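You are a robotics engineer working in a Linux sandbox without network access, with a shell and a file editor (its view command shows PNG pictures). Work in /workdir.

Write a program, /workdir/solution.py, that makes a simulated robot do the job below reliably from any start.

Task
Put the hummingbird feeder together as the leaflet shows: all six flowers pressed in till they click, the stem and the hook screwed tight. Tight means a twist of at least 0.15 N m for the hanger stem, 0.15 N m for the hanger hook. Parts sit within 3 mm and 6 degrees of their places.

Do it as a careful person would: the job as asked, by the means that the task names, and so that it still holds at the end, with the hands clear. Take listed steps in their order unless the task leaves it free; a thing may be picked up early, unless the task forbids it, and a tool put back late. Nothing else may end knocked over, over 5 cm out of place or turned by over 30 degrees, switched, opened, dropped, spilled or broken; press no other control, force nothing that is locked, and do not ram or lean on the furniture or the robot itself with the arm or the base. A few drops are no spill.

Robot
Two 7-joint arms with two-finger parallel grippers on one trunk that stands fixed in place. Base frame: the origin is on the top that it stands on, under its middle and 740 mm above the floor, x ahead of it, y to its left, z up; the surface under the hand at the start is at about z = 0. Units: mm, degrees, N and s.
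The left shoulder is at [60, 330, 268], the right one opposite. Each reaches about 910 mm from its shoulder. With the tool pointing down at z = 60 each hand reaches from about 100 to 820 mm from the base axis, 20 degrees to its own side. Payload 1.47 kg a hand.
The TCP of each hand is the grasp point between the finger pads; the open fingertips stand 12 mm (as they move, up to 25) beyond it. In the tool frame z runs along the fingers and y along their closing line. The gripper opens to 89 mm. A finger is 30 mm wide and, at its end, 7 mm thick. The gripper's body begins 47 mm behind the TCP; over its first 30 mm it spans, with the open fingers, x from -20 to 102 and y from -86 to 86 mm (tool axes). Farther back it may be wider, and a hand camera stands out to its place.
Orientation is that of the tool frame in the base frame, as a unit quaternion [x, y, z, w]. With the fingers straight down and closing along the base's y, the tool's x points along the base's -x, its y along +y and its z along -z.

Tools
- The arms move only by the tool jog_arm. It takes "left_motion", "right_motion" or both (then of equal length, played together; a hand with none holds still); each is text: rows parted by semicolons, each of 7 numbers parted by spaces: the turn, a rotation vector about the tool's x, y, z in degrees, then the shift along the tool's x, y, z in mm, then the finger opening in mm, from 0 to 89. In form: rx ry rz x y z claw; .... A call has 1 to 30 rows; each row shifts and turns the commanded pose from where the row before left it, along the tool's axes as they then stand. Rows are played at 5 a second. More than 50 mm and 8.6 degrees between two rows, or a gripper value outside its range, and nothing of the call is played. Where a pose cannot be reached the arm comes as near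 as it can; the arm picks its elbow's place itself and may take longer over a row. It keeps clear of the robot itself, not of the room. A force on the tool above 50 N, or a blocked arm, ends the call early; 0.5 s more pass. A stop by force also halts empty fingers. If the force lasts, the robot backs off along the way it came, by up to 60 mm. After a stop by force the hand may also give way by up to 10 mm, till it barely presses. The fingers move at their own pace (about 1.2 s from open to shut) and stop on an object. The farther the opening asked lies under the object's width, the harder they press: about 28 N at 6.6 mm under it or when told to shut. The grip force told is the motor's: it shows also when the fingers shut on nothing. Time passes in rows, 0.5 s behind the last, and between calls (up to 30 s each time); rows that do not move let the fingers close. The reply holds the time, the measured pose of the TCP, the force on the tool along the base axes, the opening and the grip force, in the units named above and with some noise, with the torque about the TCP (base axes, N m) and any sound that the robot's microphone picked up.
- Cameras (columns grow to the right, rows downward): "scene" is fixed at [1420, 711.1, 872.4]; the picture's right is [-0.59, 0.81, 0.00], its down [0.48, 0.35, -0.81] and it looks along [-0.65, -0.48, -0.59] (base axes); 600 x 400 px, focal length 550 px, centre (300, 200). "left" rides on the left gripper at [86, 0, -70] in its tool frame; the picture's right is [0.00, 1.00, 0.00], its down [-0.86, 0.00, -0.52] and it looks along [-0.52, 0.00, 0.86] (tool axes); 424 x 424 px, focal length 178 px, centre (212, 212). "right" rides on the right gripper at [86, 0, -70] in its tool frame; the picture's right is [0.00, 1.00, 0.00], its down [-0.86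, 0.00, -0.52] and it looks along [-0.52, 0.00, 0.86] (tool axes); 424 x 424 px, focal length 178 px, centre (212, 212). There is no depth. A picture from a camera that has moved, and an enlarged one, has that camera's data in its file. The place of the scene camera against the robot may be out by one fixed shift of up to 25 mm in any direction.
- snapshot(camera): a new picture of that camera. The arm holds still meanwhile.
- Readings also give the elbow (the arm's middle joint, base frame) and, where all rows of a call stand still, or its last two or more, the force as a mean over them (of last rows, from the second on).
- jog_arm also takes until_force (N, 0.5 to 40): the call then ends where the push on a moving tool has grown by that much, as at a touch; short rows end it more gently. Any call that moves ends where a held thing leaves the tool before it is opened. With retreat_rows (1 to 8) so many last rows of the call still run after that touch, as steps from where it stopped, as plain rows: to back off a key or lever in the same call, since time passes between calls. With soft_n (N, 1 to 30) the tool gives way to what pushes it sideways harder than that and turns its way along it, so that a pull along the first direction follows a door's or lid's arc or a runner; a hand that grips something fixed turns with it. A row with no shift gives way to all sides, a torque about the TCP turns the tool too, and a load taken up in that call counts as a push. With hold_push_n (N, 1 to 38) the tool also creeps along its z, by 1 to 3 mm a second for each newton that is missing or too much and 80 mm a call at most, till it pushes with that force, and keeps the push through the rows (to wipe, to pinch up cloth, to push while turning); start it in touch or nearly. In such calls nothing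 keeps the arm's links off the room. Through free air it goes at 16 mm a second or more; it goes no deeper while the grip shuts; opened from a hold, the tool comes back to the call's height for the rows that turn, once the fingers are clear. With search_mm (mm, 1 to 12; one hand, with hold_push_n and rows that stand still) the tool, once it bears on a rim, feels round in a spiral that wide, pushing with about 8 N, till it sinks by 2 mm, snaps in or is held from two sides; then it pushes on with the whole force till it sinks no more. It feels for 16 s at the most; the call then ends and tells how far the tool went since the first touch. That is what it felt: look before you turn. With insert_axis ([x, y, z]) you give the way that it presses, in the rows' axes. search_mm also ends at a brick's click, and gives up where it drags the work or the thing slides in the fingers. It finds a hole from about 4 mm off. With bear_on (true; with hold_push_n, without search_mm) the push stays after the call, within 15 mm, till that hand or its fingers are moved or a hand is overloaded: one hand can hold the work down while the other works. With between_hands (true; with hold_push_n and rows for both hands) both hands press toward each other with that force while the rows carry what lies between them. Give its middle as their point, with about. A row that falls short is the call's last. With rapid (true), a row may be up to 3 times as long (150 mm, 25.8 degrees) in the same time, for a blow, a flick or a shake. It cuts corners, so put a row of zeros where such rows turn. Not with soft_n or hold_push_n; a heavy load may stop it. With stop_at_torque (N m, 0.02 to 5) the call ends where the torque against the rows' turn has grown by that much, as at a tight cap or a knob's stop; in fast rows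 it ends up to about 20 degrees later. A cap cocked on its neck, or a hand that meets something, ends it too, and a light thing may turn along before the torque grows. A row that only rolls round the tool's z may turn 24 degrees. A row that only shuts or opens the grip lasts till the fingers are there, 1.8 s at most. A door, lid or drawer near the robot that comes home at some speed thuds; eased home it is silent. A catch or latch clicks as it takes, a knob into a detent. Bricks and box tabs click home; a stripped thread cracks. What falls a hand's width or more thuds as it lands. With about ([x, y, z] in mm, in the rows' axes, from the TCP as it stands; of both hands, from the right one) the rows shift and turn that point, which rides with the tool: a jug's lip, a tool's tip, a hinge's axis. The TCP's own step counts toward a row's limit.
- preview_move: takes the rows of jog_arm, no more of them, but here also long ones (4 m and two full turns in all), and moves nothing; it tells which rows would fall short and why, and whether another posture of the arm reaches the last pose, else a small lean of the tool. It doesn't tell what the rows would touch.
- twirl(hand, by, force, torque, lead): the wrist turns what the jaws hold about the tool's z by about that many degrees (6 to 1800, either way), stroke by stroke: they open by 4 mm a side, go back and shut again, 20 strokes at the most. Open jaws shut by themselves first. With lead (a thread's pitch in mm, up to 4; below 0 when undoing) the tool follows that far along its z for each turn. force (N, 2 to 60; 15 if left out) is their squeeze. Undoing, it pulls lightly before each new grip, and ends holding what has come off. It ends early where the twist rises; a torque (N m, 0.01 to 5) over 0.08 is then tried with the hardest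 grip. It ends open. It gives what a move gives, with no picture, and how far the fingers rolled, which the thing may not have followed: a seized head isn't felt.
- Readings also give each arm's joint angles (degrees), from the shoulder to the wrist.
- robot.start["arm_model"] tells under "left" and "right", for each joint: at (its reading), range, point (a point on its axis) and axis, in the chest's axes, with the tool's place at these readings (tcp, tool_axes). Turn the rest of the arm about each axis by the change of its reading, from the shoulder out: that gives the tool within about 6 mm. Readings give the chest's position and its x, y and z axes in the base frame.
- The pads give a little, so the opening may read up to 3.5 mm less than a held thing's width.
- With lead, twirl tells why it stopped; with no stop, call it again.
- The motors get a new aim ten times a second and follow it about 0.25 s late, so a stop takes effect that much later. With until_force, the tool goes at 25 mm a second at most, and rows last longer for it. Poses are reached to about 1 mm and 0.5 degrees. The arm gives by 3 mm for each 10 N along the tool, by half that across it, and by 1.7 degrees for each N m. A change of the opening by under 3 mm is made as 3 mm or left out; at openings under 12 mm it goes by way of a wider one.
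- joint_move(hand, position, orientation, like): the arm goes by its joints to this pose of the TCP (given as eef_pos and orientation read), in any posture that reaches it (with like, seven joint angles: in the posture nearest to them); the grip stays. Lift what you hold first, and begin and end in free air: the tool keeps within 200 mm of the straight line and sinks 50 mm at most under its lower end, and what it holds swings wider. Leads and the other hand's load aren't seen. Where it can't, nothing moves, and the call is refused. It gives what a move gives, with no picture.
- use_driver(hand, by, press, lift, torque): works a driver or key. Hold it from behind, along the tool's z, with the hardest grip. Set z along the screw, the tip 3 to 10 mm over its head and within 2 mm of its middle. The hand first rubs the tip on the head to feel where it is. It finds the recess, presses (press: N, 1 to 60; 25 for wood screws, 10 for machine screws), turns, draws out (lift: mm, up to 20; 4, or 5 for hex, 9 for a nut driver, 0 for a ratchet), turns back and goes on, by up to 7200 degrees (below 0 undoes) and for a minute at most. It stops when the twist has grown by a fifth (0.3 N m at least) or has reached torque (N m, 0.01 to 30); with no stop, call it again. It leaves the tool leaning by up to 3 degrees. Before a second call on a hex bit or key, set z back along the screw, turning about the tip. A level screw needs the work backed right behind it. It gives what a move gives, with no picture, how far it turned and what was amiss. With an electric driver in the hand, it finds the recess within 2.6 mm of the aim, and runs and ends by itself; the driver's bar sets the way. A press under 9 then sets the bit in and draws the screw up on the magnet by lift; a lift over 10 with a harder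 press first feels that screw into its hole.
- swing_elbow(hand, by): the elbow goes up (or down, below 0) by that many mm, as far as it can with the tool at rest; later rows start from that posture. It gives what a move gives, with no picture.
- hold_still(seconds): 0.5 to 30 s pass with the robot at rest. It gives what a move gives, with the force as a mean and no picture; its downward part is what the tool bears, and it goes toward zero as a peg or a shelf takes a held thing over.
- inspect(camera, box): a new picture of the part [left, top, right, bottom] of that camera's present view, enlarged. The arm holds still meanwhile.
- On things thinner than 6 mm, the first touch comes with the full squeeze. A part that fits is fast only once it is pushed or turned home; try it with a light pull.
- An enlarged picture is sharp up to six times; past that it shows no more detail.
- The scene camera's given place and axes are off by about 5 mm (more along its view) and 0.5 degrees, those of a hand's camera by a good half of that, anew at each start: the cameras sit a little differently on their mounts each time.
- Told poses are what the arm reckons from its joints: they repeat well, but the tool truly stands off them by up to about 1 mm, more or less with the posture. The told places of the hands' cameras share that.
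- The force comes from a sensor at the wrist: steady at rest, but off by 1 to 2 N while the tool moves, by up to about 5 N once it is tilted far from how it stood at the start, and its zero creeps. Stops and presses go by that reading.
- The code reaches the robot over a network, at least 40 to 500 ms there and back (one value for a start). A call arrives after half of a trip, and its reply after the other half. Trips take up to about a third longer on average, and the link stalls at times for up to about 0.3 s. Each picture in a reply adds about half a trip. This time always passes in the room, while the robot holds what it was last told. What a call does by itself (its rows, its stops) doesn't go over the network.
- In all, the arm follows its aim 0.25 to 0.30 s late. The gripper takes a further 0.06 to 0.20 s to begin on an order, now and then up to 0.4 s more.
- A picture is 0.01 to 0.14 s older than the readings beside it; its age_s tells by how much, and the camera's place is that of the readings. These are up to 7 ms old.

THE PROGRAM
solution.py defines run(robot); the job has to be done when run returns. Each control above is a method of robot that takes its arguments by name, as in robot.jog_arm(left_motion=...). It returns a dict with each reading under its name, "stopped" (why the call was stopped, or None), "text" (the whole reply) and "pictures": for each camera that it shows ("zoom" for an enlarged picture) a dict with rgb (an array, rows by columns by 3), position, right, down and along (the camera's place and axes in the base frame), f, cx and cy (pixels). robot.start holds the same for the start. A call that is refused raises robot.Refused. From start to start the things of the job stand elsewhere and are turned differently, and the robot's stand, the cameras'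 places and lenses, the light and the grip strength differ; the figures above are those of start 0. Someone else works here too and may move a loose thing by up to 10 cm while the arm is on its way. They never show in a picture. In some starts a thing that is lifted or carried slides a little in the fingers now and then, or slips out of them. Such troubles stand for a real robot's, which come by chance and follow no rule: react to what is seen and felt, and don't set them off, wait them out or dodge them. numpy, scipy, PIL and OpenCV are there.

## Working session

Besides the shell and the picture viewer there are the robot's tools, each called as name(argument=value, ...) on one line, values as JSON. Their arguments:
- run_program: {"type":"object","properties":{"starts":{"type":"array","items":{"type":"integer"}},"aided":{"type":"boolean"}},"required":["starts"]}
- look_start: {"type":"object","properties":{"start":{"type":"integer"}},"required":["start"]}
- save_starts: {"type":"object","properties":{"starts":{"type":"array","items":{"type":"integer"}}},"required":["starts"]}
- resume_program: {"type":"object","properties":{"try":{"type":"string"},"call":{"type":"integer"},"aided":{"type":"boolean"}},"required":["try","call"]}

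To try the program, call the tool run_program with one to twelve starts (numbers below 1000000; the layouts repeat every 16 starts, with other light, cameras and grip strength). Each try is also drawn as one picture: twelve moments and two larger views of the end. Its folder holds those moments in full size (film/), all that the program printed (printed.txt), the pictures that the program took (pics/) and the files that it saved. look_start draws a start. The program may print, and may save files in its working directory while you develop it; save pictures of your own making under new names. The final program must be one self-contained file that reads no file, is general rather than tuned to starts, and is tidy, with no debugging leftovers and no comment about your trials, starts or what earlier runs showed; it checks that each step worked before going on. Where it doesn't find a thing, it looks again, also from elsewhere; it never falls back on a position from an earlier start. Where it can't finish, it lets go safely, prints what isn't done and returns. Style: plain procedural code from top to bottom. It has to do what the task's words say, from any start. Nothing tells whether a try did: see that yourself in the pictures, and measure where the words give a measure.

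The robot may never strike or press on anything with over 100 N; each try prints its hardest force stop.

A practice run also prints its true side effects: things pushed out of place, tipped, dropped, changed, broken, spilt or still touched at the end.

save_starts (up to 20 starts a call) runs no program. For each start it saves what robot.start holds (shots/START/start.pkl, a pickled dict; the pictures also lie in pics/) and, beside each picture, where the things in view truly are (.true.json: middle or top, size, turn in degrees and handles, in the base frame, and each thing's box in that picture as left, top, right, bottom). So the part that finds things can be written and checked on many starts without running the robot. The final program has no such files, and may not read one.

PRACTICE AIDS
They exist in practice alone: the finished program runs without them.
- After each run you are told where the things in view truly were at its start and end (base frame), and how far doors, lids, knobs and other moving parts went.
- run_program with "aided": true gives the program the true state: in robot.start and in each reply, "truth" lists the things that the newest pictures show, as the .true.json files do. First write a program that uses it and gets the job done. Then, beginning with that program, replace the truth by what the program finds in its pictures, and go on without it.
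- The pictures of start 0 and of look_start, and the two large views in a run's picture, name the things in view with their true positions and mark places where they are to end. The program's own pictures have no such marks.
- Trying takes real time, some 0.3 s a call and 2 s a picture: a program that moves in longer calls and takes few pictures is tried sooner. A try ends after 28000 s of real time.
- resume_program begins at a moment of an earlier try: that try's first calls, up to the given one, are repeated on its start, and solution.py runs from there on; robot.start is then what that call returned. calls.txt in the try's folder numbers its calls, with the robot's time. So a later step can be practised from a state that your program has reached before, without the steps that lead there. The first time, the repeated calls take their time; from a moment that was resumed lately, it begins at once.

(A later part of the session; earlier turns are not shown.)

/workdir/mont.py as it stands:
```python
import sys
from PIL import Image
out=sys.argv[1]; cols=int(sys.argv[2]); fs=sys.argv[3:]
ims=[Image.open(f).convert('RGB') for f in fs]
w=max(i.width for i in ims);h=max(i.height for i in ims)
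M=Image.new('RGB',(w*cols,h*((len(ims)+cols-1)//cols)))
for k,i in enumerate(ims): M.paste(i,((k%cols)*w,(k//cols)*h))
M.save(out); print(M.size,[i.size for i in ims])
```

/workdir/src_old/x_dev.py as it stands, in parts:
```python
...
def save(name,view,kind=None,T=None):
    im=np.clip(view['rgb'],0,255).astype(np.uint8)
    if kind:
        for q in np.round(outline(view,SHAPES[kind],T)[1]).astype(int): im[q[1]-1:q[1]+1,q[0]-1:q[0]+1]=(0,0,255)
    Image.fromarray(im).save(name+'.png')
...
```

run_program(starts=[188,189,190,191,192,193,194,195,196,197,198,199])

```text
start 188: the program ran to its end; ended at 875 s after 507 calls; force stops 0; side effects: none; picture: runs/044_start188/film.png
truly, at the start (base frame, mm): feeder dish middle [510.0, -106.0, 30.0], turned -12.0 degrees; feeder cover middle [552.0, -496.0, 24.0], turned -145.0 degrees; ant moat middle [391.0, 152.0, 23.0], turned 59.0 degrees; feeder flower middle [724.0, 68.0, 22.0], turned 143.0 degrees; feeder flower middle [542.0, 278.0, 22.0], turned -85.0 degrees; feeder flower middle [684.0, 290.0, 22.0], turned 107.0 degrees; feeder flower middle [558.0, 193.0, 22.0], turned 82.0 degrees; feeder flower middle [725.0, 157.0, 22.0], turned 15.0 degrees; feeder flower middle [430.0, 248.0, 22.0], turned 24.0 degrees; hanger stem middle [493.0, 73.0, 65.0], turned 89.0 degrees; hanger hook middle [489.0, 124.0, 18.0], turned -33.0 degrees; feeder leaflet middle [269.0, -175.0, 133.0], turned 87.0 degrees; white peg board middle [565.0, 157.0, 12.0], turned 89.0 degrees
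truly, at the end (base frame, mm): feeder dish middle [513.0, -91.0, 30.0], turned -46.0 degrees; feeder cover middle [513.0, -92.0, 41.0], turned -125.0 degrees; ant moat middle [513.0, -91.0, 144.0], turned 3.0 degrees; feeder flower middle [536.0, -141.0, 43.0], turned 83.0 degrees; feeder flower middle [544.0, -48.0, 43.0], turned -159.0 degrees; feeder flower middle [490.0, -43.0, 43.0], turned 27.0 degrees; feeder flower middle [482.0, -136.0, 43.0], turned 10.0 degrees; feeder flower middle [567.0, -96.0, 43.0], turned -45.0 degrees; feeder flower middle [459.0, -87.0, 43.0], turned -44.0 degrees; hanger stem middle [513.0, -91.0, 109.0], turned 160.0 degrees; hanger hook middle [513.0, -91.0, 186.0], turned 140.0 degrees; white cutting board middle [575.0, -445.0, 5.0], turned 90.0 degrees; feeder leaflet middle [269.0, -175.0, 133.0], turned 87.0 degrees
The feeder is put together.

start 189: the program ran to its end; ended at 1045 s after 603 calls; force stops 0; side effects: none; picture: runs/044_start189/film.png
truly, at the start (base frame, mm): feeder dish middle [594.0, -154.0, 30.0], turned 51.0 degrees; feeder cover middle [609.0, -408.0, 24.0], turned 163.0 degrees; ant moat middle [725.0, 85.0, 25.0], turned -96.0 degrees; feeder flower middle [431.0, 129.0, 22.0], turned 32.0 degrees; feeder flower middle [439.0, 47.0, 22.0], turned 15.0 degrees; feeder flower middle [707.0, 261.0, 19.0], turned 112.0 degrees; feeder flower middle [638.0, 215.0, 22.0], turned -152.0 degrees; feeder flower middle [561.0, 48.0, 22.0], turned 24.0 degrees; feeder flower middle [654.0, 312.0, 9.0], turned 145.0 degrees; hanger stem middle [497.0, 78.0, 65.0], turned 89.0 degrees; hanger hook middle [531.0, 143.0, 18.0], turned 11.0 degrees; feeder leaflet middle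 [263.0, -181.0, 133.0], turned 91.0 degrees; white peg board middle [568.0, 163.0, 12.0], turned 89.0 degrees
truly, at the end (base frame, mm): feeder dish middle [611.0, -148.0, 30.0], turned -5.0 degrees; feeder cover middle [612.0, -148.0, 41.0], turned 124.0 degrees; ant moat middle [611.0, -147.0, 144.0], turned -165.0 degrees; feeder flower middle [558.0, -152.0, 43.0], turned -36.0 degrees; feeder flower middle [642.0, -192.0, 43.0], turned -52.0 degrees; feeder flower middle [581.0, -103.0, 43.0], turned -27.0 degrees; feeder flower middle [665.0, -144.0, 43.0], turned 109.0 degrees; feeder flower middle [588.0, -196.0, 43.0], turned 71.0 degrees; feeder flower middle [635.0, -99.0, 43.0], turned 19.0 degrees; hanger stem middle [611.0, -148.0, 109.0], turned 127.0 degrees; hanger hook middle [611.0, -147.0, 186.0], turned 114.0 degrees; white cutting board middle [582.0, -436.0, 5.0], turned 95.0 degrees; feeder leaflet middle [263.0, -181.0, 133.0], turned 91.0 degrees
The feeder is put together.

start 190: the program ran to its end; ended at 851 s after 513 calls; force stops 0; side effects: none; picture: runs/044_start190/film.png
truly, at the start (base frame, mm): feeder dish middle [604.0, -134.0, 30.0], turned -19.0 degrees; feeder cover middle [591.0, -427.0, 24.0], turned -139.0 degrees; ant moat middle [413.0, 294.0, 25.0], turned -109.0 degrees; feeder flower middle [731.0, 239.0, 22.0], turned 14.0 degrees; feeder flower middle [580.0, 63.0, 19.0], turned -89.0 degrees; feeder flower middle [648.0, 190.0, 19.0], turned 26.0 degrees; feeder flower middle [449.0, -13.0, 9.0], turned 169.0 degrees; feeder flower middle [758.0, 176.0, 9.0], turned 61.0 degrees; feeder flower middle [676.0, 275.0, 22.0], turned 166.0 degrees; hanger stem middle [500.0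, 70.0, 65.0], turned 90.0 degrees; hanger hook middle [509.0, 289.0, 15.0], turned 158.0 degrees; feeder leaflet middle [250.0, -211.0, 133.0], turned 100.0 degrees; white peg board middle [570.0, 155.0, 12.0], turned 90.0 degrees; white cutting board middle [591.0, -397.0, 5.0], turned 92.0 degrees
truly, at the end (base frame, mm): feeder cover middle [617.0, -122.0, 41.0], turned -149.0 degrees; ant moat middle [617.0, -122.0, 144.0], turned -170.0 degrees; feeder flower middle [570.0, -96.0, 43.0], turned -55.0 degrees; feeder flower middle [664.0, -147.0, 43.0], turned 4.0 degrees; feeder flower middle [663.0, -93.0, 43.0], turned 49.0 degrees; feeder flower middle [618.0, -176.0, 43.0], turned -144.0 degrees; feeder flower middle [571.0, -150.0, 43.0], turned -13.0 degrees; feeder flower middle [616.0, -68.0, 43.0], turned 178.0 degrees; hanger stem middle [617.0, -122.0, 109.0], turned 168.0 degrees; hanger hook middle [616.0, -121.0, 186.0], turned 142.0 degrees; feeder leaflet middle [250.0, -211.0, 133.0], turned 100.0 degrees; white cutting board middle [591.0, -397.0, 5.0], turned 92.0 degrees
The feeder is put together.

start 191: the program ran to its end; ended at 948 s after 532 calls; force stops 0; side effects: none; picture: runs/044_start191/film.png
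truly, at the start (base frame, mm): feeder dish middle [533.0, -186.0, 30.0], turned -14.0 degrees; feeder cover middle [681.0, -499.0, 24.0], turned -81.0 degrees; ant moat middle [712.0, 307.0, 22.0], turned -71.0 degrees; feeder flower middle [449.0, 95.0, 22.0], turned -47.0 degrees; feeder flower middle [600.0, 27.0, 22.0], turned -106.0 degrees; feeder flower middle [700.0, 43.0, 19.0], turned -38.0 degrees; feeder flower middle [494.0, 180.0, 22.0], turned 15.0 degrees; feeder flower middle [468.0, 311.0, 9.0], turned 7.0 degrees; feeder flower middle [514.0, 128.0, 22.0], turned 100.0 degrees; hanger stem middle [500.0, 70.0, 65.0], turned 90.0 degrees; hanger hook middle [714.0, 188.0, 18.0], turned 10.0 degrees; feeder leaflet middle [253.0, -197.0, 133.0], turned 84.0 degrees; white peg board middle [570.0, 155.0, 12.0], turned 90.0 degrees
truly, at the end (base frame, mm): feeder dish middle [546.0, -184.0, 30.0], turned -38.0 degrees; feeder cover middle [546.0, -184.0, 41.0], turned -67.0 degrees; ant moat middle [546.0, -184.0, 144.0], turned 154.0 degrees; feeder flower middle [600.0, -191.0, 43.0], turned -74.0 degrees; feeder flower middle [567.0, -234.0, 43.0], turned -89.0 degrees; feeder flower middle [513.0, -227.0, 43.0], turned -81.0 degrees; feeder flower middle [579.0, -141.0, 43.0], turned -16.0 degrees; feeder flower middle [525.0, -134.0, 43.0], turned -153.0 degrees; feeder flower middle [493.0, -177.0, 43.0], turned 66.0 degrees; hanger stem middle [546.0, -184.0, 109.0], turned 169.0 degrees; hanger hook middle [546.0, -184.0, 186.0], turned 133.0 degrees; white cutting board middle [583.0, -481.0, 5.0], turned 92.0 degrees; feeder leaflet middle [253.0, -197.0, 133.0], turned 84.0 degrees
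Trouble: the hook had to be taken out into the open first.
The feeder is put together.

start 192: the program ran to its end; ended at 1287 s after 681 calls; force stops 0; side effects: none; picture: runs/044_start192/film.png
truly, at the start (base frame, mm): feeder dish middle [552.0, -6.0, 30.0], turned 171.0 degrees; feeder cover middle [634.0, -293.0, 24.0], turned 106.0 degrees; ant moat middle [480.0, 296.0, 25.0], turned 151.0 degrees; feeder flower middle [600.0, 166.0, 22.0], turned 27.0 degrees; feeder flower middle [569.0, 440.0, 22.0], turned 136.0 degrees; feeder flower middle [364.0, 298.0, 22.0], turned 148.0 degrees; feeder flower middle [365.0, 194.0, 19.0], turned 84.0 degrees; feeder flower middle [446.0, 147.0, 9.0], turned -106.0 degrees; feeder flower middle [664.0, 431.0, 22.0], turned 134.0 degrees; hanger stem middle [450.0, 220.0, 65.0], turned 90.0 degrees; hanger hook middle [690.0, 279.0, 12.0], turned -108.0 degrees; white peg board middle [520.0, 305.0, 12.0], turned 90.0 degrees; feeder leaflet middle [202.0, 8.0, 133.0], turned 81.0 degrees
truly, at the end (base frame, mm): feeder cover middle [563.0, -2.0, 41.0], turned 87.0 degrees; ant moat middle [562.0, -1.0, 144.0], turned 85.0 degrees; feeder flower middle [560.0, -56.0, 43.0], turned -30.0 degrees; feeder flower middle [611.0, 23.0, 43.0], turned 40.0 degrees; feeder flower middle [515.0, -26.0, 43.0], turned 65.0 degrees; feeder flower middle [566.0, 52.0, 43.0], turned -21.0 degrees; feeder flower middle [608.0, -31.0, 43.0], turned -180.0 degrees; feeder flower middle [518.0, 28.0, 43.0], turned 28.0 degrees; hanger stem middle [563.0, -1.0, 109.0], turned 152.0 degrees; hanger hook middle [562.0, -1.0, 186.0], turned 135.0 degrees; white cutting board middle [537.0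, -344.0, 5.0], turned 95.0 degrees; white peg board middle [520.0, 305.0, 12.0], turned 90.0 degrees
Trouble: the cover has slipped out of the right hand.
Trouble: the flower had to be taken out into the open first.
Trouble: the flower has slipped out of the left hand.
Trouble: a flower that lay on its face had to be turned over first.
Trouble: the flower had to be taken out into the open first.
The feeder is put together.

start 193: the program ran to its end; ended at 1046 s after 508 calls; force stops 0; side effects: none; picture: runs/044_start193/film.png
truly, at the start (base frame, mm): feeder dish middle [597.0, -92.0, 30.0], turned -74.0 degrees; feeder cover middle [582.0, -503.0, 24.0], turned -114.0 degrees; ant moat middle [575.0, 50.0, 22.0], turned -79.0 degrees; feeder flower middle [485.0, 77.0, 22.0], turned 67.0 degrees; feeder flower middle [709.0, 161.0, 22.0], turned -134.0 degrees; feeder flower middle [567.0, 274.0, 22.0], turned 147.0 degrees; feeder flower middle [631.0, 312.0, 19.0], turned -179.0 degrees; feeder flower middle [427.0, 225.0, 22.0], turned 122.0 degrees; feeder flower middle [721.0, 275.0, 19.0], turned 67.0 degrees; hanger stem middle [495.0, 122.0, 65.0], turned 85.0 degrees; hanger hook middle [724.0, 52.0, 13.0], turned 21.0 degrees; feeder leaflet middle [256.0, -52.0, 133.0], turned 86.0 degrees; white peg board middle [571.0, 201.0, 12.0], turned 85.0 degrees
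truly, at the end (base frame, mm): feeder cover middle [611.0, -82.0, 41.0], turned -113.0 degrees; ant moat middle [610.0, -82.0, 144.0], turned -83.0 degrees; feeder flower middle [590.0, -132.0, 43.0], turned -99.0 degrees; feeder flower middle [643.0, -125.0, 43.0], turned 150.0 degrees; feeder flower middle [664.0, -76.0, 43.0], turned 61.0 degrees; feeder flower middle [632.0, -33.0, 43.0], turned -12.0 degrees; feeder flower middle [557.0, -89.0, 43.0], turned 39.0 degrees; feeder flower middle [578.0, -39.0, 43.0], turned -88.0 degrees; hanger stem middle [611.0, -82.0, 109.0], turned 146.0 degrees; hanger hook middle [610.0, -81.0, 186.0], turned 127.0 degrees; white cutting board middle [577.0, -459.0, 5.0], turned 90.0 degrees
The feeder is put together.

start 194: the program ran to its end; ended at 997 s after 606 calls; force stops 0; side effects: none; picture: runs/044_start194/film.png
truly, at the start (base frame, mm): feeder dish middle [578.0, -41.0, 30.0], turned -88.0 degrees; feeder cover middle [593.0, -281.0, 24.0], turned 91.0 degrees; ant moat middle [391.0, 405.0, 25.0], turned 26.0 degrees; feeder flower middle [598.0, 200.0, 19.0], turned -96.0 degrees; feeder flower middle [378.0, 231.0, 22.0], turned -54.0 degrees; feeder flower middle [682.0, 377.0, 22.0], turned 163.0 degrees; feeder flower middle [524.0, 197.0, 22.0], turned -164.0 degrees; feeder flower middle [521.0, 283.0, 22.0], turned 103.0 degrees; feeder flower middle [445.0, 298.0, 22.0], turned 102.0 degrees; hanger stem middle [451.0, 214.0, 65.0], turned 89.0 degrees; hanger hook middle [682.0, 441.0, 13.0], turned -109.0 degrees; feeder leaflet middle [199.0, 8.0, 133.0], turned 80.0 degrees; white peg board middle [522.0, 298.0, 12.0], turned 89.0 degrees
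truly, at the end (base frame, mm): feeder dish middle [590.0, -28.0, 30.0], turned -120.0 degrees; feeder cover middle [590.0, -28.0, 41.0], turned 89.0 degrees; ant moat middle [590.0, -29.0, 144.0], turned -33.0 degrees; feeder flower middle [591.0, 26.0, 43.0], turned 59.0 degrees; feeder flower middle [637.0, -1.0, 43.0], turned -26.0 degrees; feeder flower middle [544.0, 0.0, 43.0], turned 86.0 degrees; feeder flower middle [589.0, -82.0, 43.0], turned 131.0 degrees; feeder flower middle [637.0, -55.0, 43.0], turned 46.0 degrees; feeder flower middle [543.0, -54.0, 43.0], turned 59.0 degrees; hanger stem middle [590.0, -28.0, 109.0], turned 169.0 degrees; hanger hook middle [590.0, -28.0, 186.0], turned 155.0 degrees; white cutting board middle [525.0, -334.0, 5.0], turned 87.0 degrees; white peg board middle [522.0, 298.0, 12.0], turned 89.0 degrees
Trouble: the left hand did not get hold of the flower.
Trouble: the flower had to be taken out into the open first.
Trouble: the hook had to be taken out into the open first.
The feeder is put together.

start 195: the program ran to its end; ended at 1309 s after 615 calls; force stops 0; side effects: none; picture: runs/044_start195/film.png
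truly, at the start (base frame, mm): feeder dish middle [640.0, -144.0, 30.0], turned -128.0 degrees; feeder cover middle [620.0, -444.0, 24.0], turned 68.0 degrees; ant moat middle [722.0, 264.0, 25.0], turned 147.0 degrees; feeder flower middle [685.0, 361.0, 9.0], turned 53.0 degrees; feeder flower middle [701.0, 91.0, 22.0], turned 177.0 degrees; feeder flower middle [581.0, 293.0, 19.0], turned 80.0 degrees; feeder flower middle [565.0, 36.0, 9.0], turned 86.0 degrees; feeder flower middle [391.0, 227.0, 9.0], turned 46.0 degrees; feeder flower middle [430.0, 95.0, 22.0], turned -28.0 degrees; hanger stem middle [500.0, 120.0, 65.0], turned 90.0 degrees; hanger hook middle [644.0, 165.0, 18.0], turned 171.0 degrees; feeder leaflet middle [246.0, -152.0, 133.0], turned 90.0 degrees; white peg board middle [570.0, 205.0, 12.0], turned 90.0 degrees
truly, at the end (base frame, mm): feeder dish middle [653.0, -135.0, 30.0], turned -174.0 degrees; feeder cover middle [653.0, -135.0, 41.0], turned 45.0 degrees; ant moat middle [653.0, -136.0, 144.0], turned 98.0 degrees; feeder flower middle [639.0, -83.0, 43.0], turned -58.0 degrees; feeder flower middle [615.0, -173.0, 43.0], turned 100.0 degrees; feeder flower middle [601.0, -121.0, 43.0], turned 170.0 degrees; feeder flower middle [667.0, -187.0, 43.0], turned 90.0 degrees; feeder flower middle [692.0, -97.0, 43.0], turned -110.0 degrees; feeder flower middle [705.0, -149.0, 43.0], turned -73.0 degrees; hanger stem middle [653.0, -135.0, 109.0], turned 149.0 degrees; hanger hook middle [653.0, -135.0, 186.0], turned 144.0 degrees; white cutting board middle [566.0, -434.0, 5.0], turned 87.0 degrees; feeder leaflet middle [246.0, -152.0, 133.0], turned 90.0 degrees
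Trouble: the moat does not go into its place.
Trouble: the hook had to be taken out into the open first.
The feeder is put together.

start 196: the program ran to its end; ended at 951 s after 521 calls; force stops 0; side effects: none; picture: runs/044_start196/film.png
truly, at the start (base frame, mm): feeder dish middle [623.0, -178.0, 30.0], turned 109.0 degrees; feeder cover middle [548.0, -421.0, 24.0], turned -81.0 degrees; ant moat middle [569.0, 168.0, 25.0], turned -2.0 degrees; feeder flower middle [445.0, 169.0, 22.0], turned -53.0 degrees; feeder flower middle [575.0, 69.0, 22.0], turned 83.0 degrees; feeder flower middle [622.0, 268.0, 27.0], turned -65.0 degrees; feeder flower middle [566.0, 278.0, 22.0], turned -175.0 degrees; feeder flower middle [485.0, 276.0, 22.0], turned 148.0 degrees; feeder flower middle [455.0, 220.0, 22.0], turned 3.0 degrees; hanger stem middle [512.0, 112.0, 65.0], turned 90.0 degrees; hanger hook middle [639.0, 78.0, 18.0], turned -76.0 degrees; feeder leaflet middle [257.0, -168.0, 133.0], turned 79.0 degrees; white peg board middle [581.0, 197.0, 12.0], turned 90.0 degrees
truly, at the end (base frame, mm): feeder cover middle [636.0, -173.0, 41.0], turned -85.0 degrees; ant moat middle [635.0, -173.0, 144.0], turned -53.0 degrees; feeder flower middle [685.0, -196.0, 43.0], turned -93.0 degrees; feeder flower middle [640.0, -227.0, 43.0], turned -72.0 degrees; feeder flower middle [680.0, -142.0, 43.0], turned -64.0 degrees; feeder flower middle [587.0, -150.0, 43.0], turned 106.0 degrees; feeder flower middle [631.0, -119.0, 43.0], turned 77.0 degrees; feeder flower middle [591.0, -204.0, 43.0], turned -68.0 degrees; hanger stem middle [635.0, -172.0, 109.0], turned 145.0 degrees; hanger hook middle [635.0, -172.0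, 186.0], turned 121.0 degrees; white cutting board middle [575.0, -458.0, 5.0], turned 89.0 degrees; feeder leaflet middle [257.0, -168.0, 133.0], turned 79.0 degrees
Trouble: the cover cannot be measured where it lies.
The feeder is put together.

start 197: the program ran to its end; ended at 947 s after 506 calls; force stops 0; side effects: none; picture: runs/044_start197/film.png
truly, at the start (base frame, mm): feeder dish middle [489.0, -118.0, 30.0], turned -78.0 degrees; feeder cover middle [431.0, -423.0, 24.0], turned -120.0 degrees; ant moat middle [407.0, 265.0, 25.0], turned 10.0 degrees; feeder flower middle [647.0, 208.0, 9.0], turned -165.0 degrees; feeder flower middle [598.0, 336.0, 22.0], turned -24.0 degrees; feeder flower middle [347.0, 339.0, 22.0], turned 25.0 degrees; feeder flower middle [312.0, 129.0, 22.0], turned -69.0 degrees; feeder flower middle [477.0, 208.0, 22.0], turned 74.0 degrees; feeder flower middle [480.0, 79.0, 22.0], turned -122.0 degrees; hanger stem middle [398.0, 120.0, 65.0], turned 88.0 degrees; hanger hook middle [344.0, 234.0, 18.0], turned 66.0 degrees; feeder leaflet middle [173.0, -25.0, 133.0], turned 88.0 degrees; white peg board middle [471.0, 203.0, 12.0], turned 88.0 degrees
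truly, at the end (base frame, mm): feeder dish middle [493.0, -118.0, 30.0], turned -132.0 degrees; feeder cover middle [494.0, -117.0, 41.0], turned -129.0 degrees; ant moat middle [492.0, -118.0, 144.0], turned -46.0 degrees; feeder flower middle [547.0, -126.0, 43.0], turned 16.0 degrees; feeder flower middle [474.0, -67.0, 43.0], turned -122.0 degrees; feeder flower middle [527.0, -75.0, 43.0], turned -67.0 degrees; feeder flower middle [513.0, -168.0, 43.0], turned -124.0 degrees; feeder flower middle [440.0, -109.0, 43.0], turned -25.0 degrees; feeder flower middle [460.0, -159.0, 43.0], turned 117.0 degrees; hanger stem middle [493.0, -118.0, 109.0], turned 138.0 degrees; hanger hook middle [493.0, -117.0, 186.0], turned 110.0 degrees; white cutting board middle [477.0, -396.0, 5.0], turned 85.0 degrees
The feeder is put together.

start 198: the program ran to its end; ended at 1025 s after 542 calls; force stops 0; side effects: none; picture: runs/044_start198/film.png
truly, at the start (base frame, mm): feeder dish middle [530.0, -104.0, 30.0], turned -105.0 degrees; feeder cover middle [680.0, -356.0, 24.0], turned -4.0 degrees; ant moat middle [520.0, 173.0, 25.0], turned -159.0 degrees; feeder flower middle [637.0, 237.0, 19.0], turned -75.0 degrees; feeder flower middle [562.0, 307.0, 9.0], turned -98.0 degrees; feeder flower middle [698.0, 325.0, 9.0], turned 108.0 degrees; feeder flower middle [717.0, 226.0, 22.0], turned 139.0 degrees; feeder flower middle [413.0, 93.0, 22.0], turned -79.0 degrees; feeder flower middle [614.0, 35.0, 19.0], turned -159.0 degrees; hanger stem middle [500.0, 70.0, 65.0], turned 90.0 degrees; hanger hook middle [423.0, 233.0, 17.0], turned -179.0 degrees; feeder leaflet middle [241.0, -78.0, 133.0], turned 91.0 degrees;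 white cutting board middle [574.0, -375.0, 5.0], turned 91.0 degrees; white peg board middle [570.0, 155.0, 12.0], turned 90.0 degrees
truly, at the end (base frame, mm): feeder dish middle [541.0, -100.0, 30.0], turned -132.0 degrees; feeder cover middle [541.0, -101.0, 41.0], turned 3.0 degrees; ant moat middle [540.0, -101.0, 144.0], turned 160.0 degrees; feeder flower middle [511.0, -55.0, 43.0], turned 173.0 degrees; feeder flower middle [487.0, -103.0, 43.0], turned 152.0 degrees; feeder flower middle [565.0, -53.0, 43.0], turned -55.0 degrees; feeder flower middle [595.0, -98.0, 43.0], turned 58.0 degrees; feeder flower middle [516.0, -149.0, 43.0], turned -108.0 degrees; feeder flower middle [570.0, -146.0, 43.0], turned -127.0 degrees; hanger stem middle [541.0, -100.0, 109.0], turned -174.0 degrees; hanger hook middle [540.0, -100.0, 186.0], turned 127.0 degrees; white cutting board middle [574.0, -375.0, 5.0], turned 91.0 degrees
Trouble: the flower had to be taken out into the open first.
The feeder is put together.

start 199: the program ran to its end; ended at 1062 s after 517 calls; force stops 0; side effects: none; picture: runs/044_start199/film.png
truly, at the start (base frame, mm): feeder dish middle [599.0, -149.0, 30.0], turned 108.0 degrees; feeder cover middle [507.0, -401.0, 24.0], turned -93.0 degrees; ant moat middle [540.0, 137.0, 25.0], turned 150.0 degrees; feeder flower middle [749.0, 300.0, 9.0], turned -8.0 degrees; feeder flower middle [421.0, 198.0, 22.0], turned -22.0 degrees; feeder flower middle [712.0, 94.0, 19.0], turned -85.0 degrees; feeder flower middle [650.0, 35.0, 22.0], turned -110.0 degrees; feeder flower middle [508.0, 240.0, 22.0], turned 130.0 degrees; feeder flower middle [634.0, 121.0, 22.0], turned 161.0 degrees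; hanger stem middle [500.0, 60.0, 65.0], turned 92.0 degrees; hanger hook middle [432.0, 281.0, 13.0], turned -7.0 degrees; feeder leaflet middle [256.0, -227.0, 133.0], turned 90.0 degrees; white peg board middle [567.0, 147.0, 12.0], turned 92.0 degrees
truly, at the end (base frame, mm): feeder dish middle [609.0, -138.0, 30.0], turned 85.0 degrees; feeder cover middle [610.0, -138.0, 41.0], turned -97.0 degrees; ant moat middle [609.0, -138.0, 144.0], turned 114.0 degrees; feeder flower middle [567.0, -106.0, 43.0], turned -63.0 degrees; feeder flower middle [560.0, -160.0, 43.0], turned -75.0 degrees; feeder flower middle [604.0, -192.0, 43.0], turned -149.0 degrees; feeder flower middle [653.0, -171.0, 43.0], turned 168.0 degrees; feeder flower middle [616.0, -85.0, 43.0], turned 70.0 degrees; feeder flower middle [659.0, -117.0, 43.0], turned 95.0 degrees; hanger stem middle [609.0, -138.0, 109.0], turned 178.0 degrees; hanger hook middle [610.0, -138.0, 186.0], turned -32.0 degrees; feeder leaflet middle [256.0, -227.0, 133.0], turned 90.0 degrees; white cutting board middle [572.0, -469.0, 5.0], turned 93.0 degrees
Trouble: the hook is no longer where it was.
The feeder is put together.
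```

```bash
cd /workdir; cmp solution.py final_044.py && echo same; ls runs/044_start192 runs/044_start192/film; python3 - <<'EOF'
from PIL import Image, ImageDraw
import glob
M=Image.new('RGB',(4*480,3*320))
for k,n in enumerate(range(188,200)):
    f=sorted(glob.glob(f'/workdir/runs/044_start{n}/film/*.png'))
    f=[x for x in f if 'left' not in x and 'right' not in x][-1]
    im=Image.open(f).convert('RGB').resize((480,320),Image.LANCZOS); ImageDraw.Draw(im).text((4,4),f'{n} {f.split("/")[-1]}',fill='yellow')
    M.paste(im,(k%4*480,k//4*320))
M.save('/workdir/v/ends.png')
EOF
```

```text
same
runs/044_start192:
calls.txt
film
film.png
pics
printed.txt
solution.py

runs/044_start192/film:
00_0s.png
01_36s.png
02_85s.png
03_128s.png
04_207s.png
05_294s.png
06_457s.png
07_629s.png
08_778s.png
09_913s.png
10_1130s.png
11_1287s.png
```

View /workdir/v/ends.png

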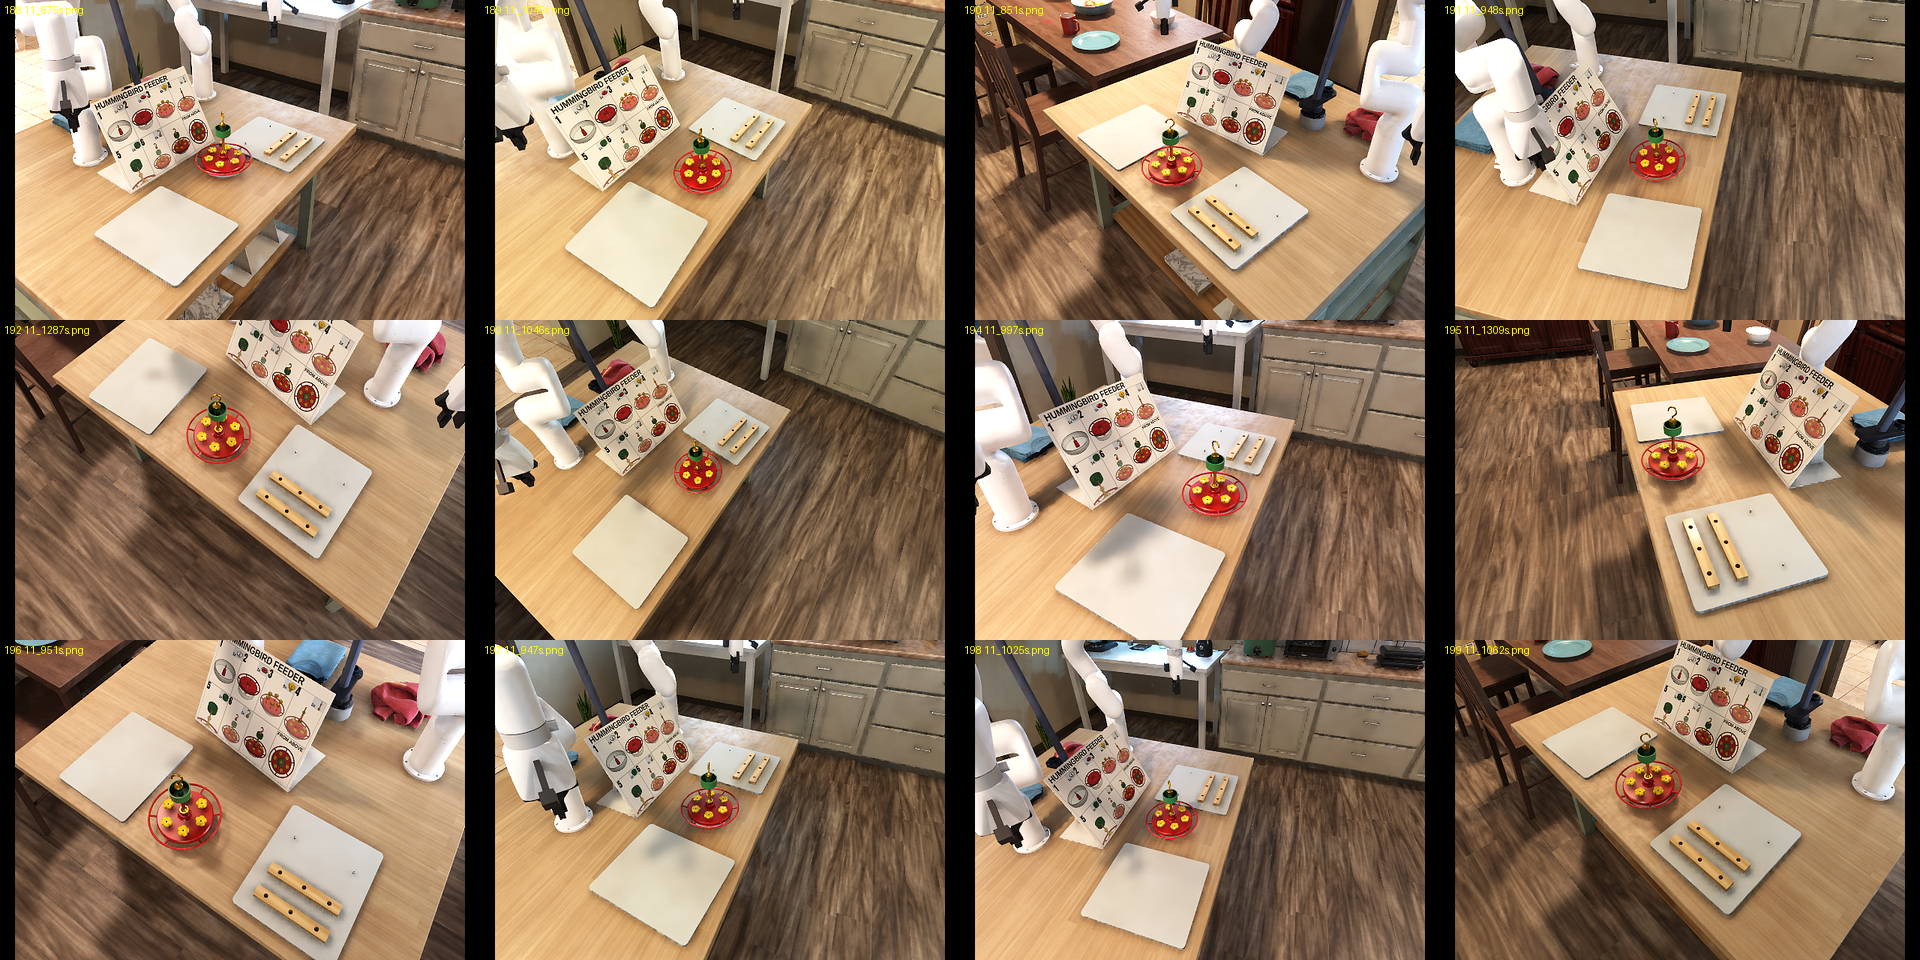

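View /workdir/runs/044_start192/film.png

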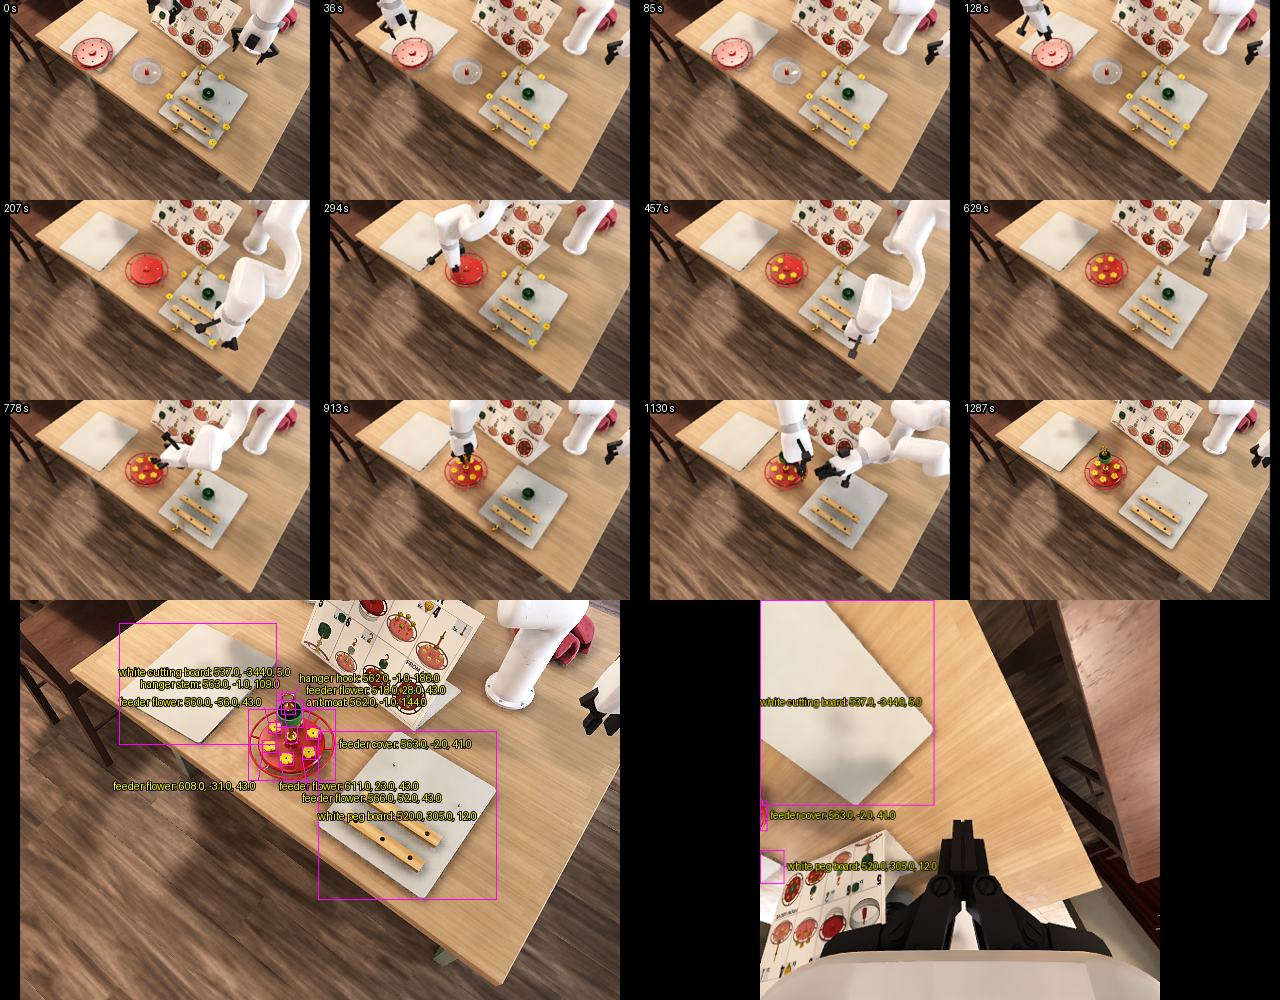

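run_program(starts=[200,201,202,203])

```text
start 200: the program ran to its end; ended at 947 s after 512 calls; force stops 0; side effects: none; picture: runs/045_start200/film.png
truly, at the start (base frame, mm): feeder dish middle [557.0, -72.0, 30.0], turned 28.0 degrees; feeder cover middle [576.0, -442.0, 24.0], turned 86.0 degrees; ant moat middle [620.0, 108.0, 22.0], turned 23.0 degrees; feeder flower middle [537.0, 274.0, 22.0], turned 100.0 degrees; feeder flower middle [398.0, 113.0, 22.0], turned 153.0 degrees; feeder flower middle [525.0, 403.0, 9.0], turned -65.0 degrees; feeder flower middle [442.0, 246.0, 22.0], turned 83.0 degrees; feeder flower middle [423.0, 182.0, 22.0], turned -11.0 degrees; feeder flower middle [687.0, 139.0, 22.0], turned -67.0 degrees; hanger stem middle [469.0, 158.0, 65.0], turned 96.0 degrees; hanger hook middle [387.0, 334.0, 18.0], turned -98.0 degrees; white peg board middle [531.0, 249.0, 12.0], turned 96.0 degrees; feeder leaflet middle [206.0, 57.0, 133.0], turned 86.0 degrees; white cutting board middle [544.0, -352.0, 5.0], turned 90.0 degrees
truly, at the end (base frame, mm): feeder dish middle [569.0, -57.0, 30.0], turned -3.0 degrees; feeder cover middle [570.0, -57.0, 41.0], turned 90.0 degrees; ant moat middle [569.0, -57.0, 144.0], turned 30.0 degrees; feeder flower middle [523.0, -30.0, 43.0], turned 32.0 degrees; feeder flower middle [570.0, -111.0, 43.0], turned 114.0 degrees; feeder flower middle [569.0, -3.0, 43.0], turned 79.0 degrees; feeder flower middle [616.0, -29.0, 43.0], turned 33.0 degrees; feeder flower middle [523.0, -84.0, 43.0], turned -75.0 degrees; feeder flower middle [616.0, -83.0, 43.0], turned -97.0 degrees; hanger stem middle [569.0, -57.0, 109.0], turned 179.0 degrees; hanger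 hook middle [569.0, -57.0, 186.0], turned 145.0 degrees; white cutting board middle [544.0, -352.0, 5.0], turned 90.0 degrees
The feeder is put together.

start 201: the program ran to its end; ended at 1034 s after 597 calls; force stops 0; side effects: none; picture: runs/045_start201/film.png
truly, at the start (base frame, mm): feeder dish middle [588.0, -141.0, 30.0], turned 0.0 degrees; feeder cover middle [608.0, -365.0, 24.0], turned -71.0 degrees; ant moat middle [488.0, 142.0, 25.0], turned 70.0 degrees; feeder flower middle [420.0, 139.0, 22.0], turned -15.0 degrees; feeder flower middle [749.0, 137.0, 9.0], turned -56.0 degrees; feeder flower middle [555.0, 161.0, 19.0], turned 132.0 degrees; feeder flower middle [448.0, 28.0, 22.0], turned -71.0 degrees; feeder flower middle [413.0, 191.0, 22.0], turned 64.0 degrees; feeder flower middle [658.0, 227.0, 22.0], turned 62.0 degrees; hanger stem middle [500.0, 20.0, 65.0], turned 90.0 degrees; hanger hook middle [490.0, 246.0, 12.0], turned -52.0 degrees; feeder leaflet middle [259.0, -148.0, 133.0], turned 92.0 degrees; white peg board middle [570.0, 105.0, 12.0], turned 90.0 degrees
truly, at the end (base frame, mm): feeder dish middle [601.0, -133.0, 30.0], turned -35.0 degrees; feeder cover middle [601.0, -133.0, 41.0], turned -94.0 degrees; ant moat middle [601.0, -134.0, 144.0], turned 27.0 degrees; feeder flower middle [646.0, -163.0, 43.0], turned -58.0 degrees; feeder flower middle [605.0, -79.0, 43.0], turned -133.0 degrees; feeder flower middle [557.0, -102.0, 43.0], turned 169.0 degrees; feeder flower middle [597.0, -187.0, 43.0], turned -117.0 degrees; feeder flower middle [650.0, -109.0, 43.0], turned 7.0 degrees; feeder flower middle [552.0, -156.0, 43.0], turned 28.0 degrees; hanger stem middle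 [601.0, -133.0, 109.0], turned 159.0 degrees; hanger hook middle [601.0, -133.0, 186.0], turned 146.0 degrees; white cutting board middle [568.0, -476.0, 5.0], turned 93.0 degrees; feeder leaflet middle [259.0, -148.0, 133.0], turned 92.0 degrees
Trouble: the flower had to be taken out into the open first.
Trouble: the flower had to be taken out into the open first.
Trouble: the hook had to be taken out into the open first.
The feeder is put together.

start 202: the program ran to its end; ended at 904 s after 545 calls; force stops 0; side effects: none; picture: runs/045_start202/film.png
truly, at the start (base frame, mm): feeder dish middle [498.0, -48.0, 30.0], turned 5.0 degrees; feeder cover middle [691.0, -315.0, 24.0], turned 163.0 degrees; ant moat middle [646.0, 72.0, 25.0], turned -15.0 degrees; feeder flower middle [721.0, 132.0, 22.0], turned -117.0 degrees; feeder flower middle [381.0, 214.0, 9.0], turned -149.0 degrees; feeder flower middle [717.0, 206.0, 22.0], turned -16.0 degrees; feeder flower middle [449.0, 298.0, 22.0], turned -48.0 degrees; feeder flower middle [764.0, 310.0, 9.0], turned 104.0 degrees; feeder flower middle [578.0, 353.0, 14.0], turned -129.0 degrees; hanger stem middle [500.0, 120.0, 65.0], turned 90.0 degrees; hanger hook middle [567.0, 194.0, 18.0], turned 19.0 degrees; white peg board middle [570.0, 205.0, 12.0], turned 90.0 degrees; feeder leaflet middle [274.0, -125.0, 133.0], turned 89.0 degrees; white cutting board middle [589.0, -328.0, 5.0], turned 92.0 degrees
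truly, at the end (base frame, mm): feeder dish middle [506.0, -33.0, 30.0], turned -19.0 degrees; feeder cover middle [506.0, -33.0, 41.0], turned 174.0 degrees; ant moat middle [506.0, -32.0, 144.0], turned 8.0 degrees; feeder flower middle [527.0, -82.0, 43.0], turned -175.0 degrees; feeder flower middle [559.0, -39.0, 43.0], turned -148.0 degrees; feeder flower middle [474.0, -76.0, 43.0], turned -88.0 degrees; feeder flower middle [538.0, 11.0, 43.0], turned -88.0 degrees; feeder flower middle [452.0, -27.0, 43.0], turned -6.0 degrees; feeder flower middle [484.0, 17.0, 43.0], turned -68.0 degrees; hanger stem middle [506.0, -33.0, 109.0], turned -176.0 degrees; hanger hook middle [506.0, -33.0, 186.0], turned 159.0 degrees; white cutting board middle [589.0, -328.0, 5.0], turned 92.0 degrees
Trouble: the flower had to be taken out into the open first.
The feeder is put together.

start 203: the program ran to its end; ended at 1048 s after 610 calls; force stops 0; side effects: none; picture: runs/045_start203/film.png
truly, at the start (base frame, mm): feeder dish middle [520.0, -37.0, 30.0], turned -144.0 degrees; feeder cover middle [492.0, -410.0, 24.0], turned -121.0 degrees; ant moat middle [501.0, 434.0, 25.0], turned -77.0 degrees; feeder flower middle [631.0, 192.0, 22.0], turned -66.0 degrees; feeder flower middle [659.0, 284.0, 22.0], turned -90.0 degrees; feeder flower middle [384.0, 345.0, 22.0], turned -168.0 degrees; feeder flower middle [532.0, 355.0, 22.0], turned 149.0 degrees; feeder flower middle [711.0, 171.0, 9.0], turned 108.0 degrees; feeder flower middle [617.0, 458.0, 9.0], turned 59.0 degrees; hanger stem middle [452.0, 221.0, 65.0], turned 91.0 degrees; hanger hook middle [413.0, 437.0, 13.0], turned -21.0 degrees; feeder leaflet middle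 [228.0, -27.0, 133.0], turned 92.0 degrees; white peg board middle [521.0, 307.0, 12.0], turned 91.0 degrees
truly, at the end (base frame, mm): feeder dish middle [529.0, -29.0, 30.0], turned -173.0 degrees; feeder cover middle [529.0, -29.0, 41.0], turned -106.0 degrees; ant moat middle [529.0, -29.0, 144.0], turned -175.0 degrees; feeder flower middle [567.0, -68.0, 43.0], turned -60.0 degrees; feeder flower middle [582.0, -16.0, 43.0], turned -160.0 degrees; feeder flower middle [544.0, 23.0, 43.0], turned 131.0 degrees; feeder flower middle [477.0, -43.0, 43.0], turned 70.0 degrees; feeder flower middle [515.0, -81.0, 43.0], turned -3.0 degrees; feeder flower middle [492.0, 9.0, 43.0], turned 172.0 degrees; hanger stem middle [529.0, -29.0, 109.0], turned 173.0 degrees; hanger hook middle [529.0, -29.0, 186.0], turned 147.0 degrees; white cutting board middle [528.0, -336.0, 5.0], turned 88.0 degrees; white peg board middle [521.0, 307.0, 12.0], turned 91.0 degrees
Trouble: the flower has slipped out of the left hand.
Trouble: a flower that lay on its face had to be turned over first.
Trouble: the hook had to be taken out into the open first.
The feeder is put together.
```

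```bash
cd /workdir && cmp solution.py final_044.py && echo "solution.py unchanged"; cat runs/04[45]_*/printed.txt | sort | uniq -c | sort -rn; python3 mont.py v/ends2.png 2 $(for n in 200 201 202 203; do ls runs/045_start$n/film/*.png | tail -1; done)
```

```text
solution.py unchanged
     16 The feeder is put together.
      7 Trouble: the flower had to be taken out into the open first.
      5 Trouble: the hook had to be taken out into the open first.
      2 Trouble: the flower has slipped out of the left hand.
      2 Trouble: a flower that lay on its face had to be turned over first.
      1 Trouble: the moat does not go into its place.
      1 Trouble: the left hand did not get hold of the flower.
      1 Trouble: the hook is no longer where it was.
      1 Trouble: the cover has slipped out of the right hand.
      1 Trouble: the cover cannot be measured where it lies.
(1280, 800) [(640, 400), (640, 400), (640, 400), (640, 400)]
```

View /workdir/v/ends2.png

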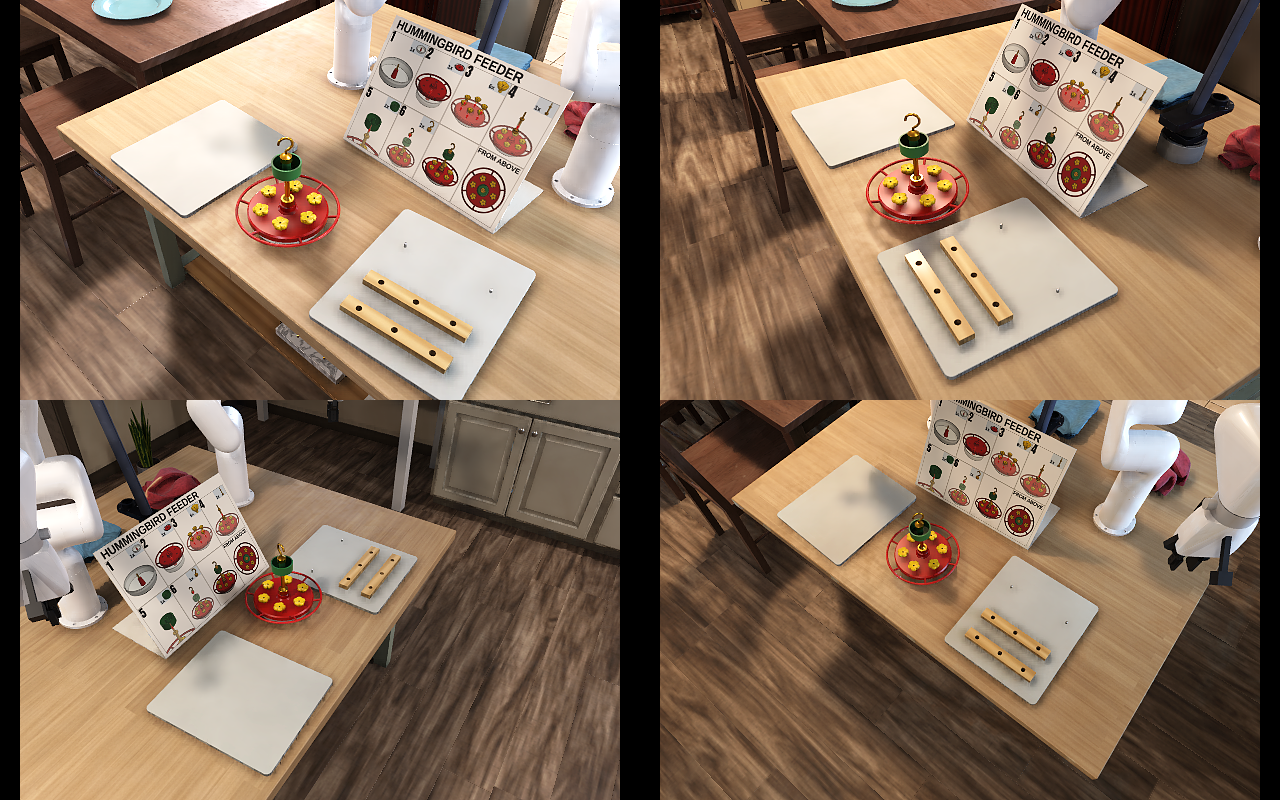

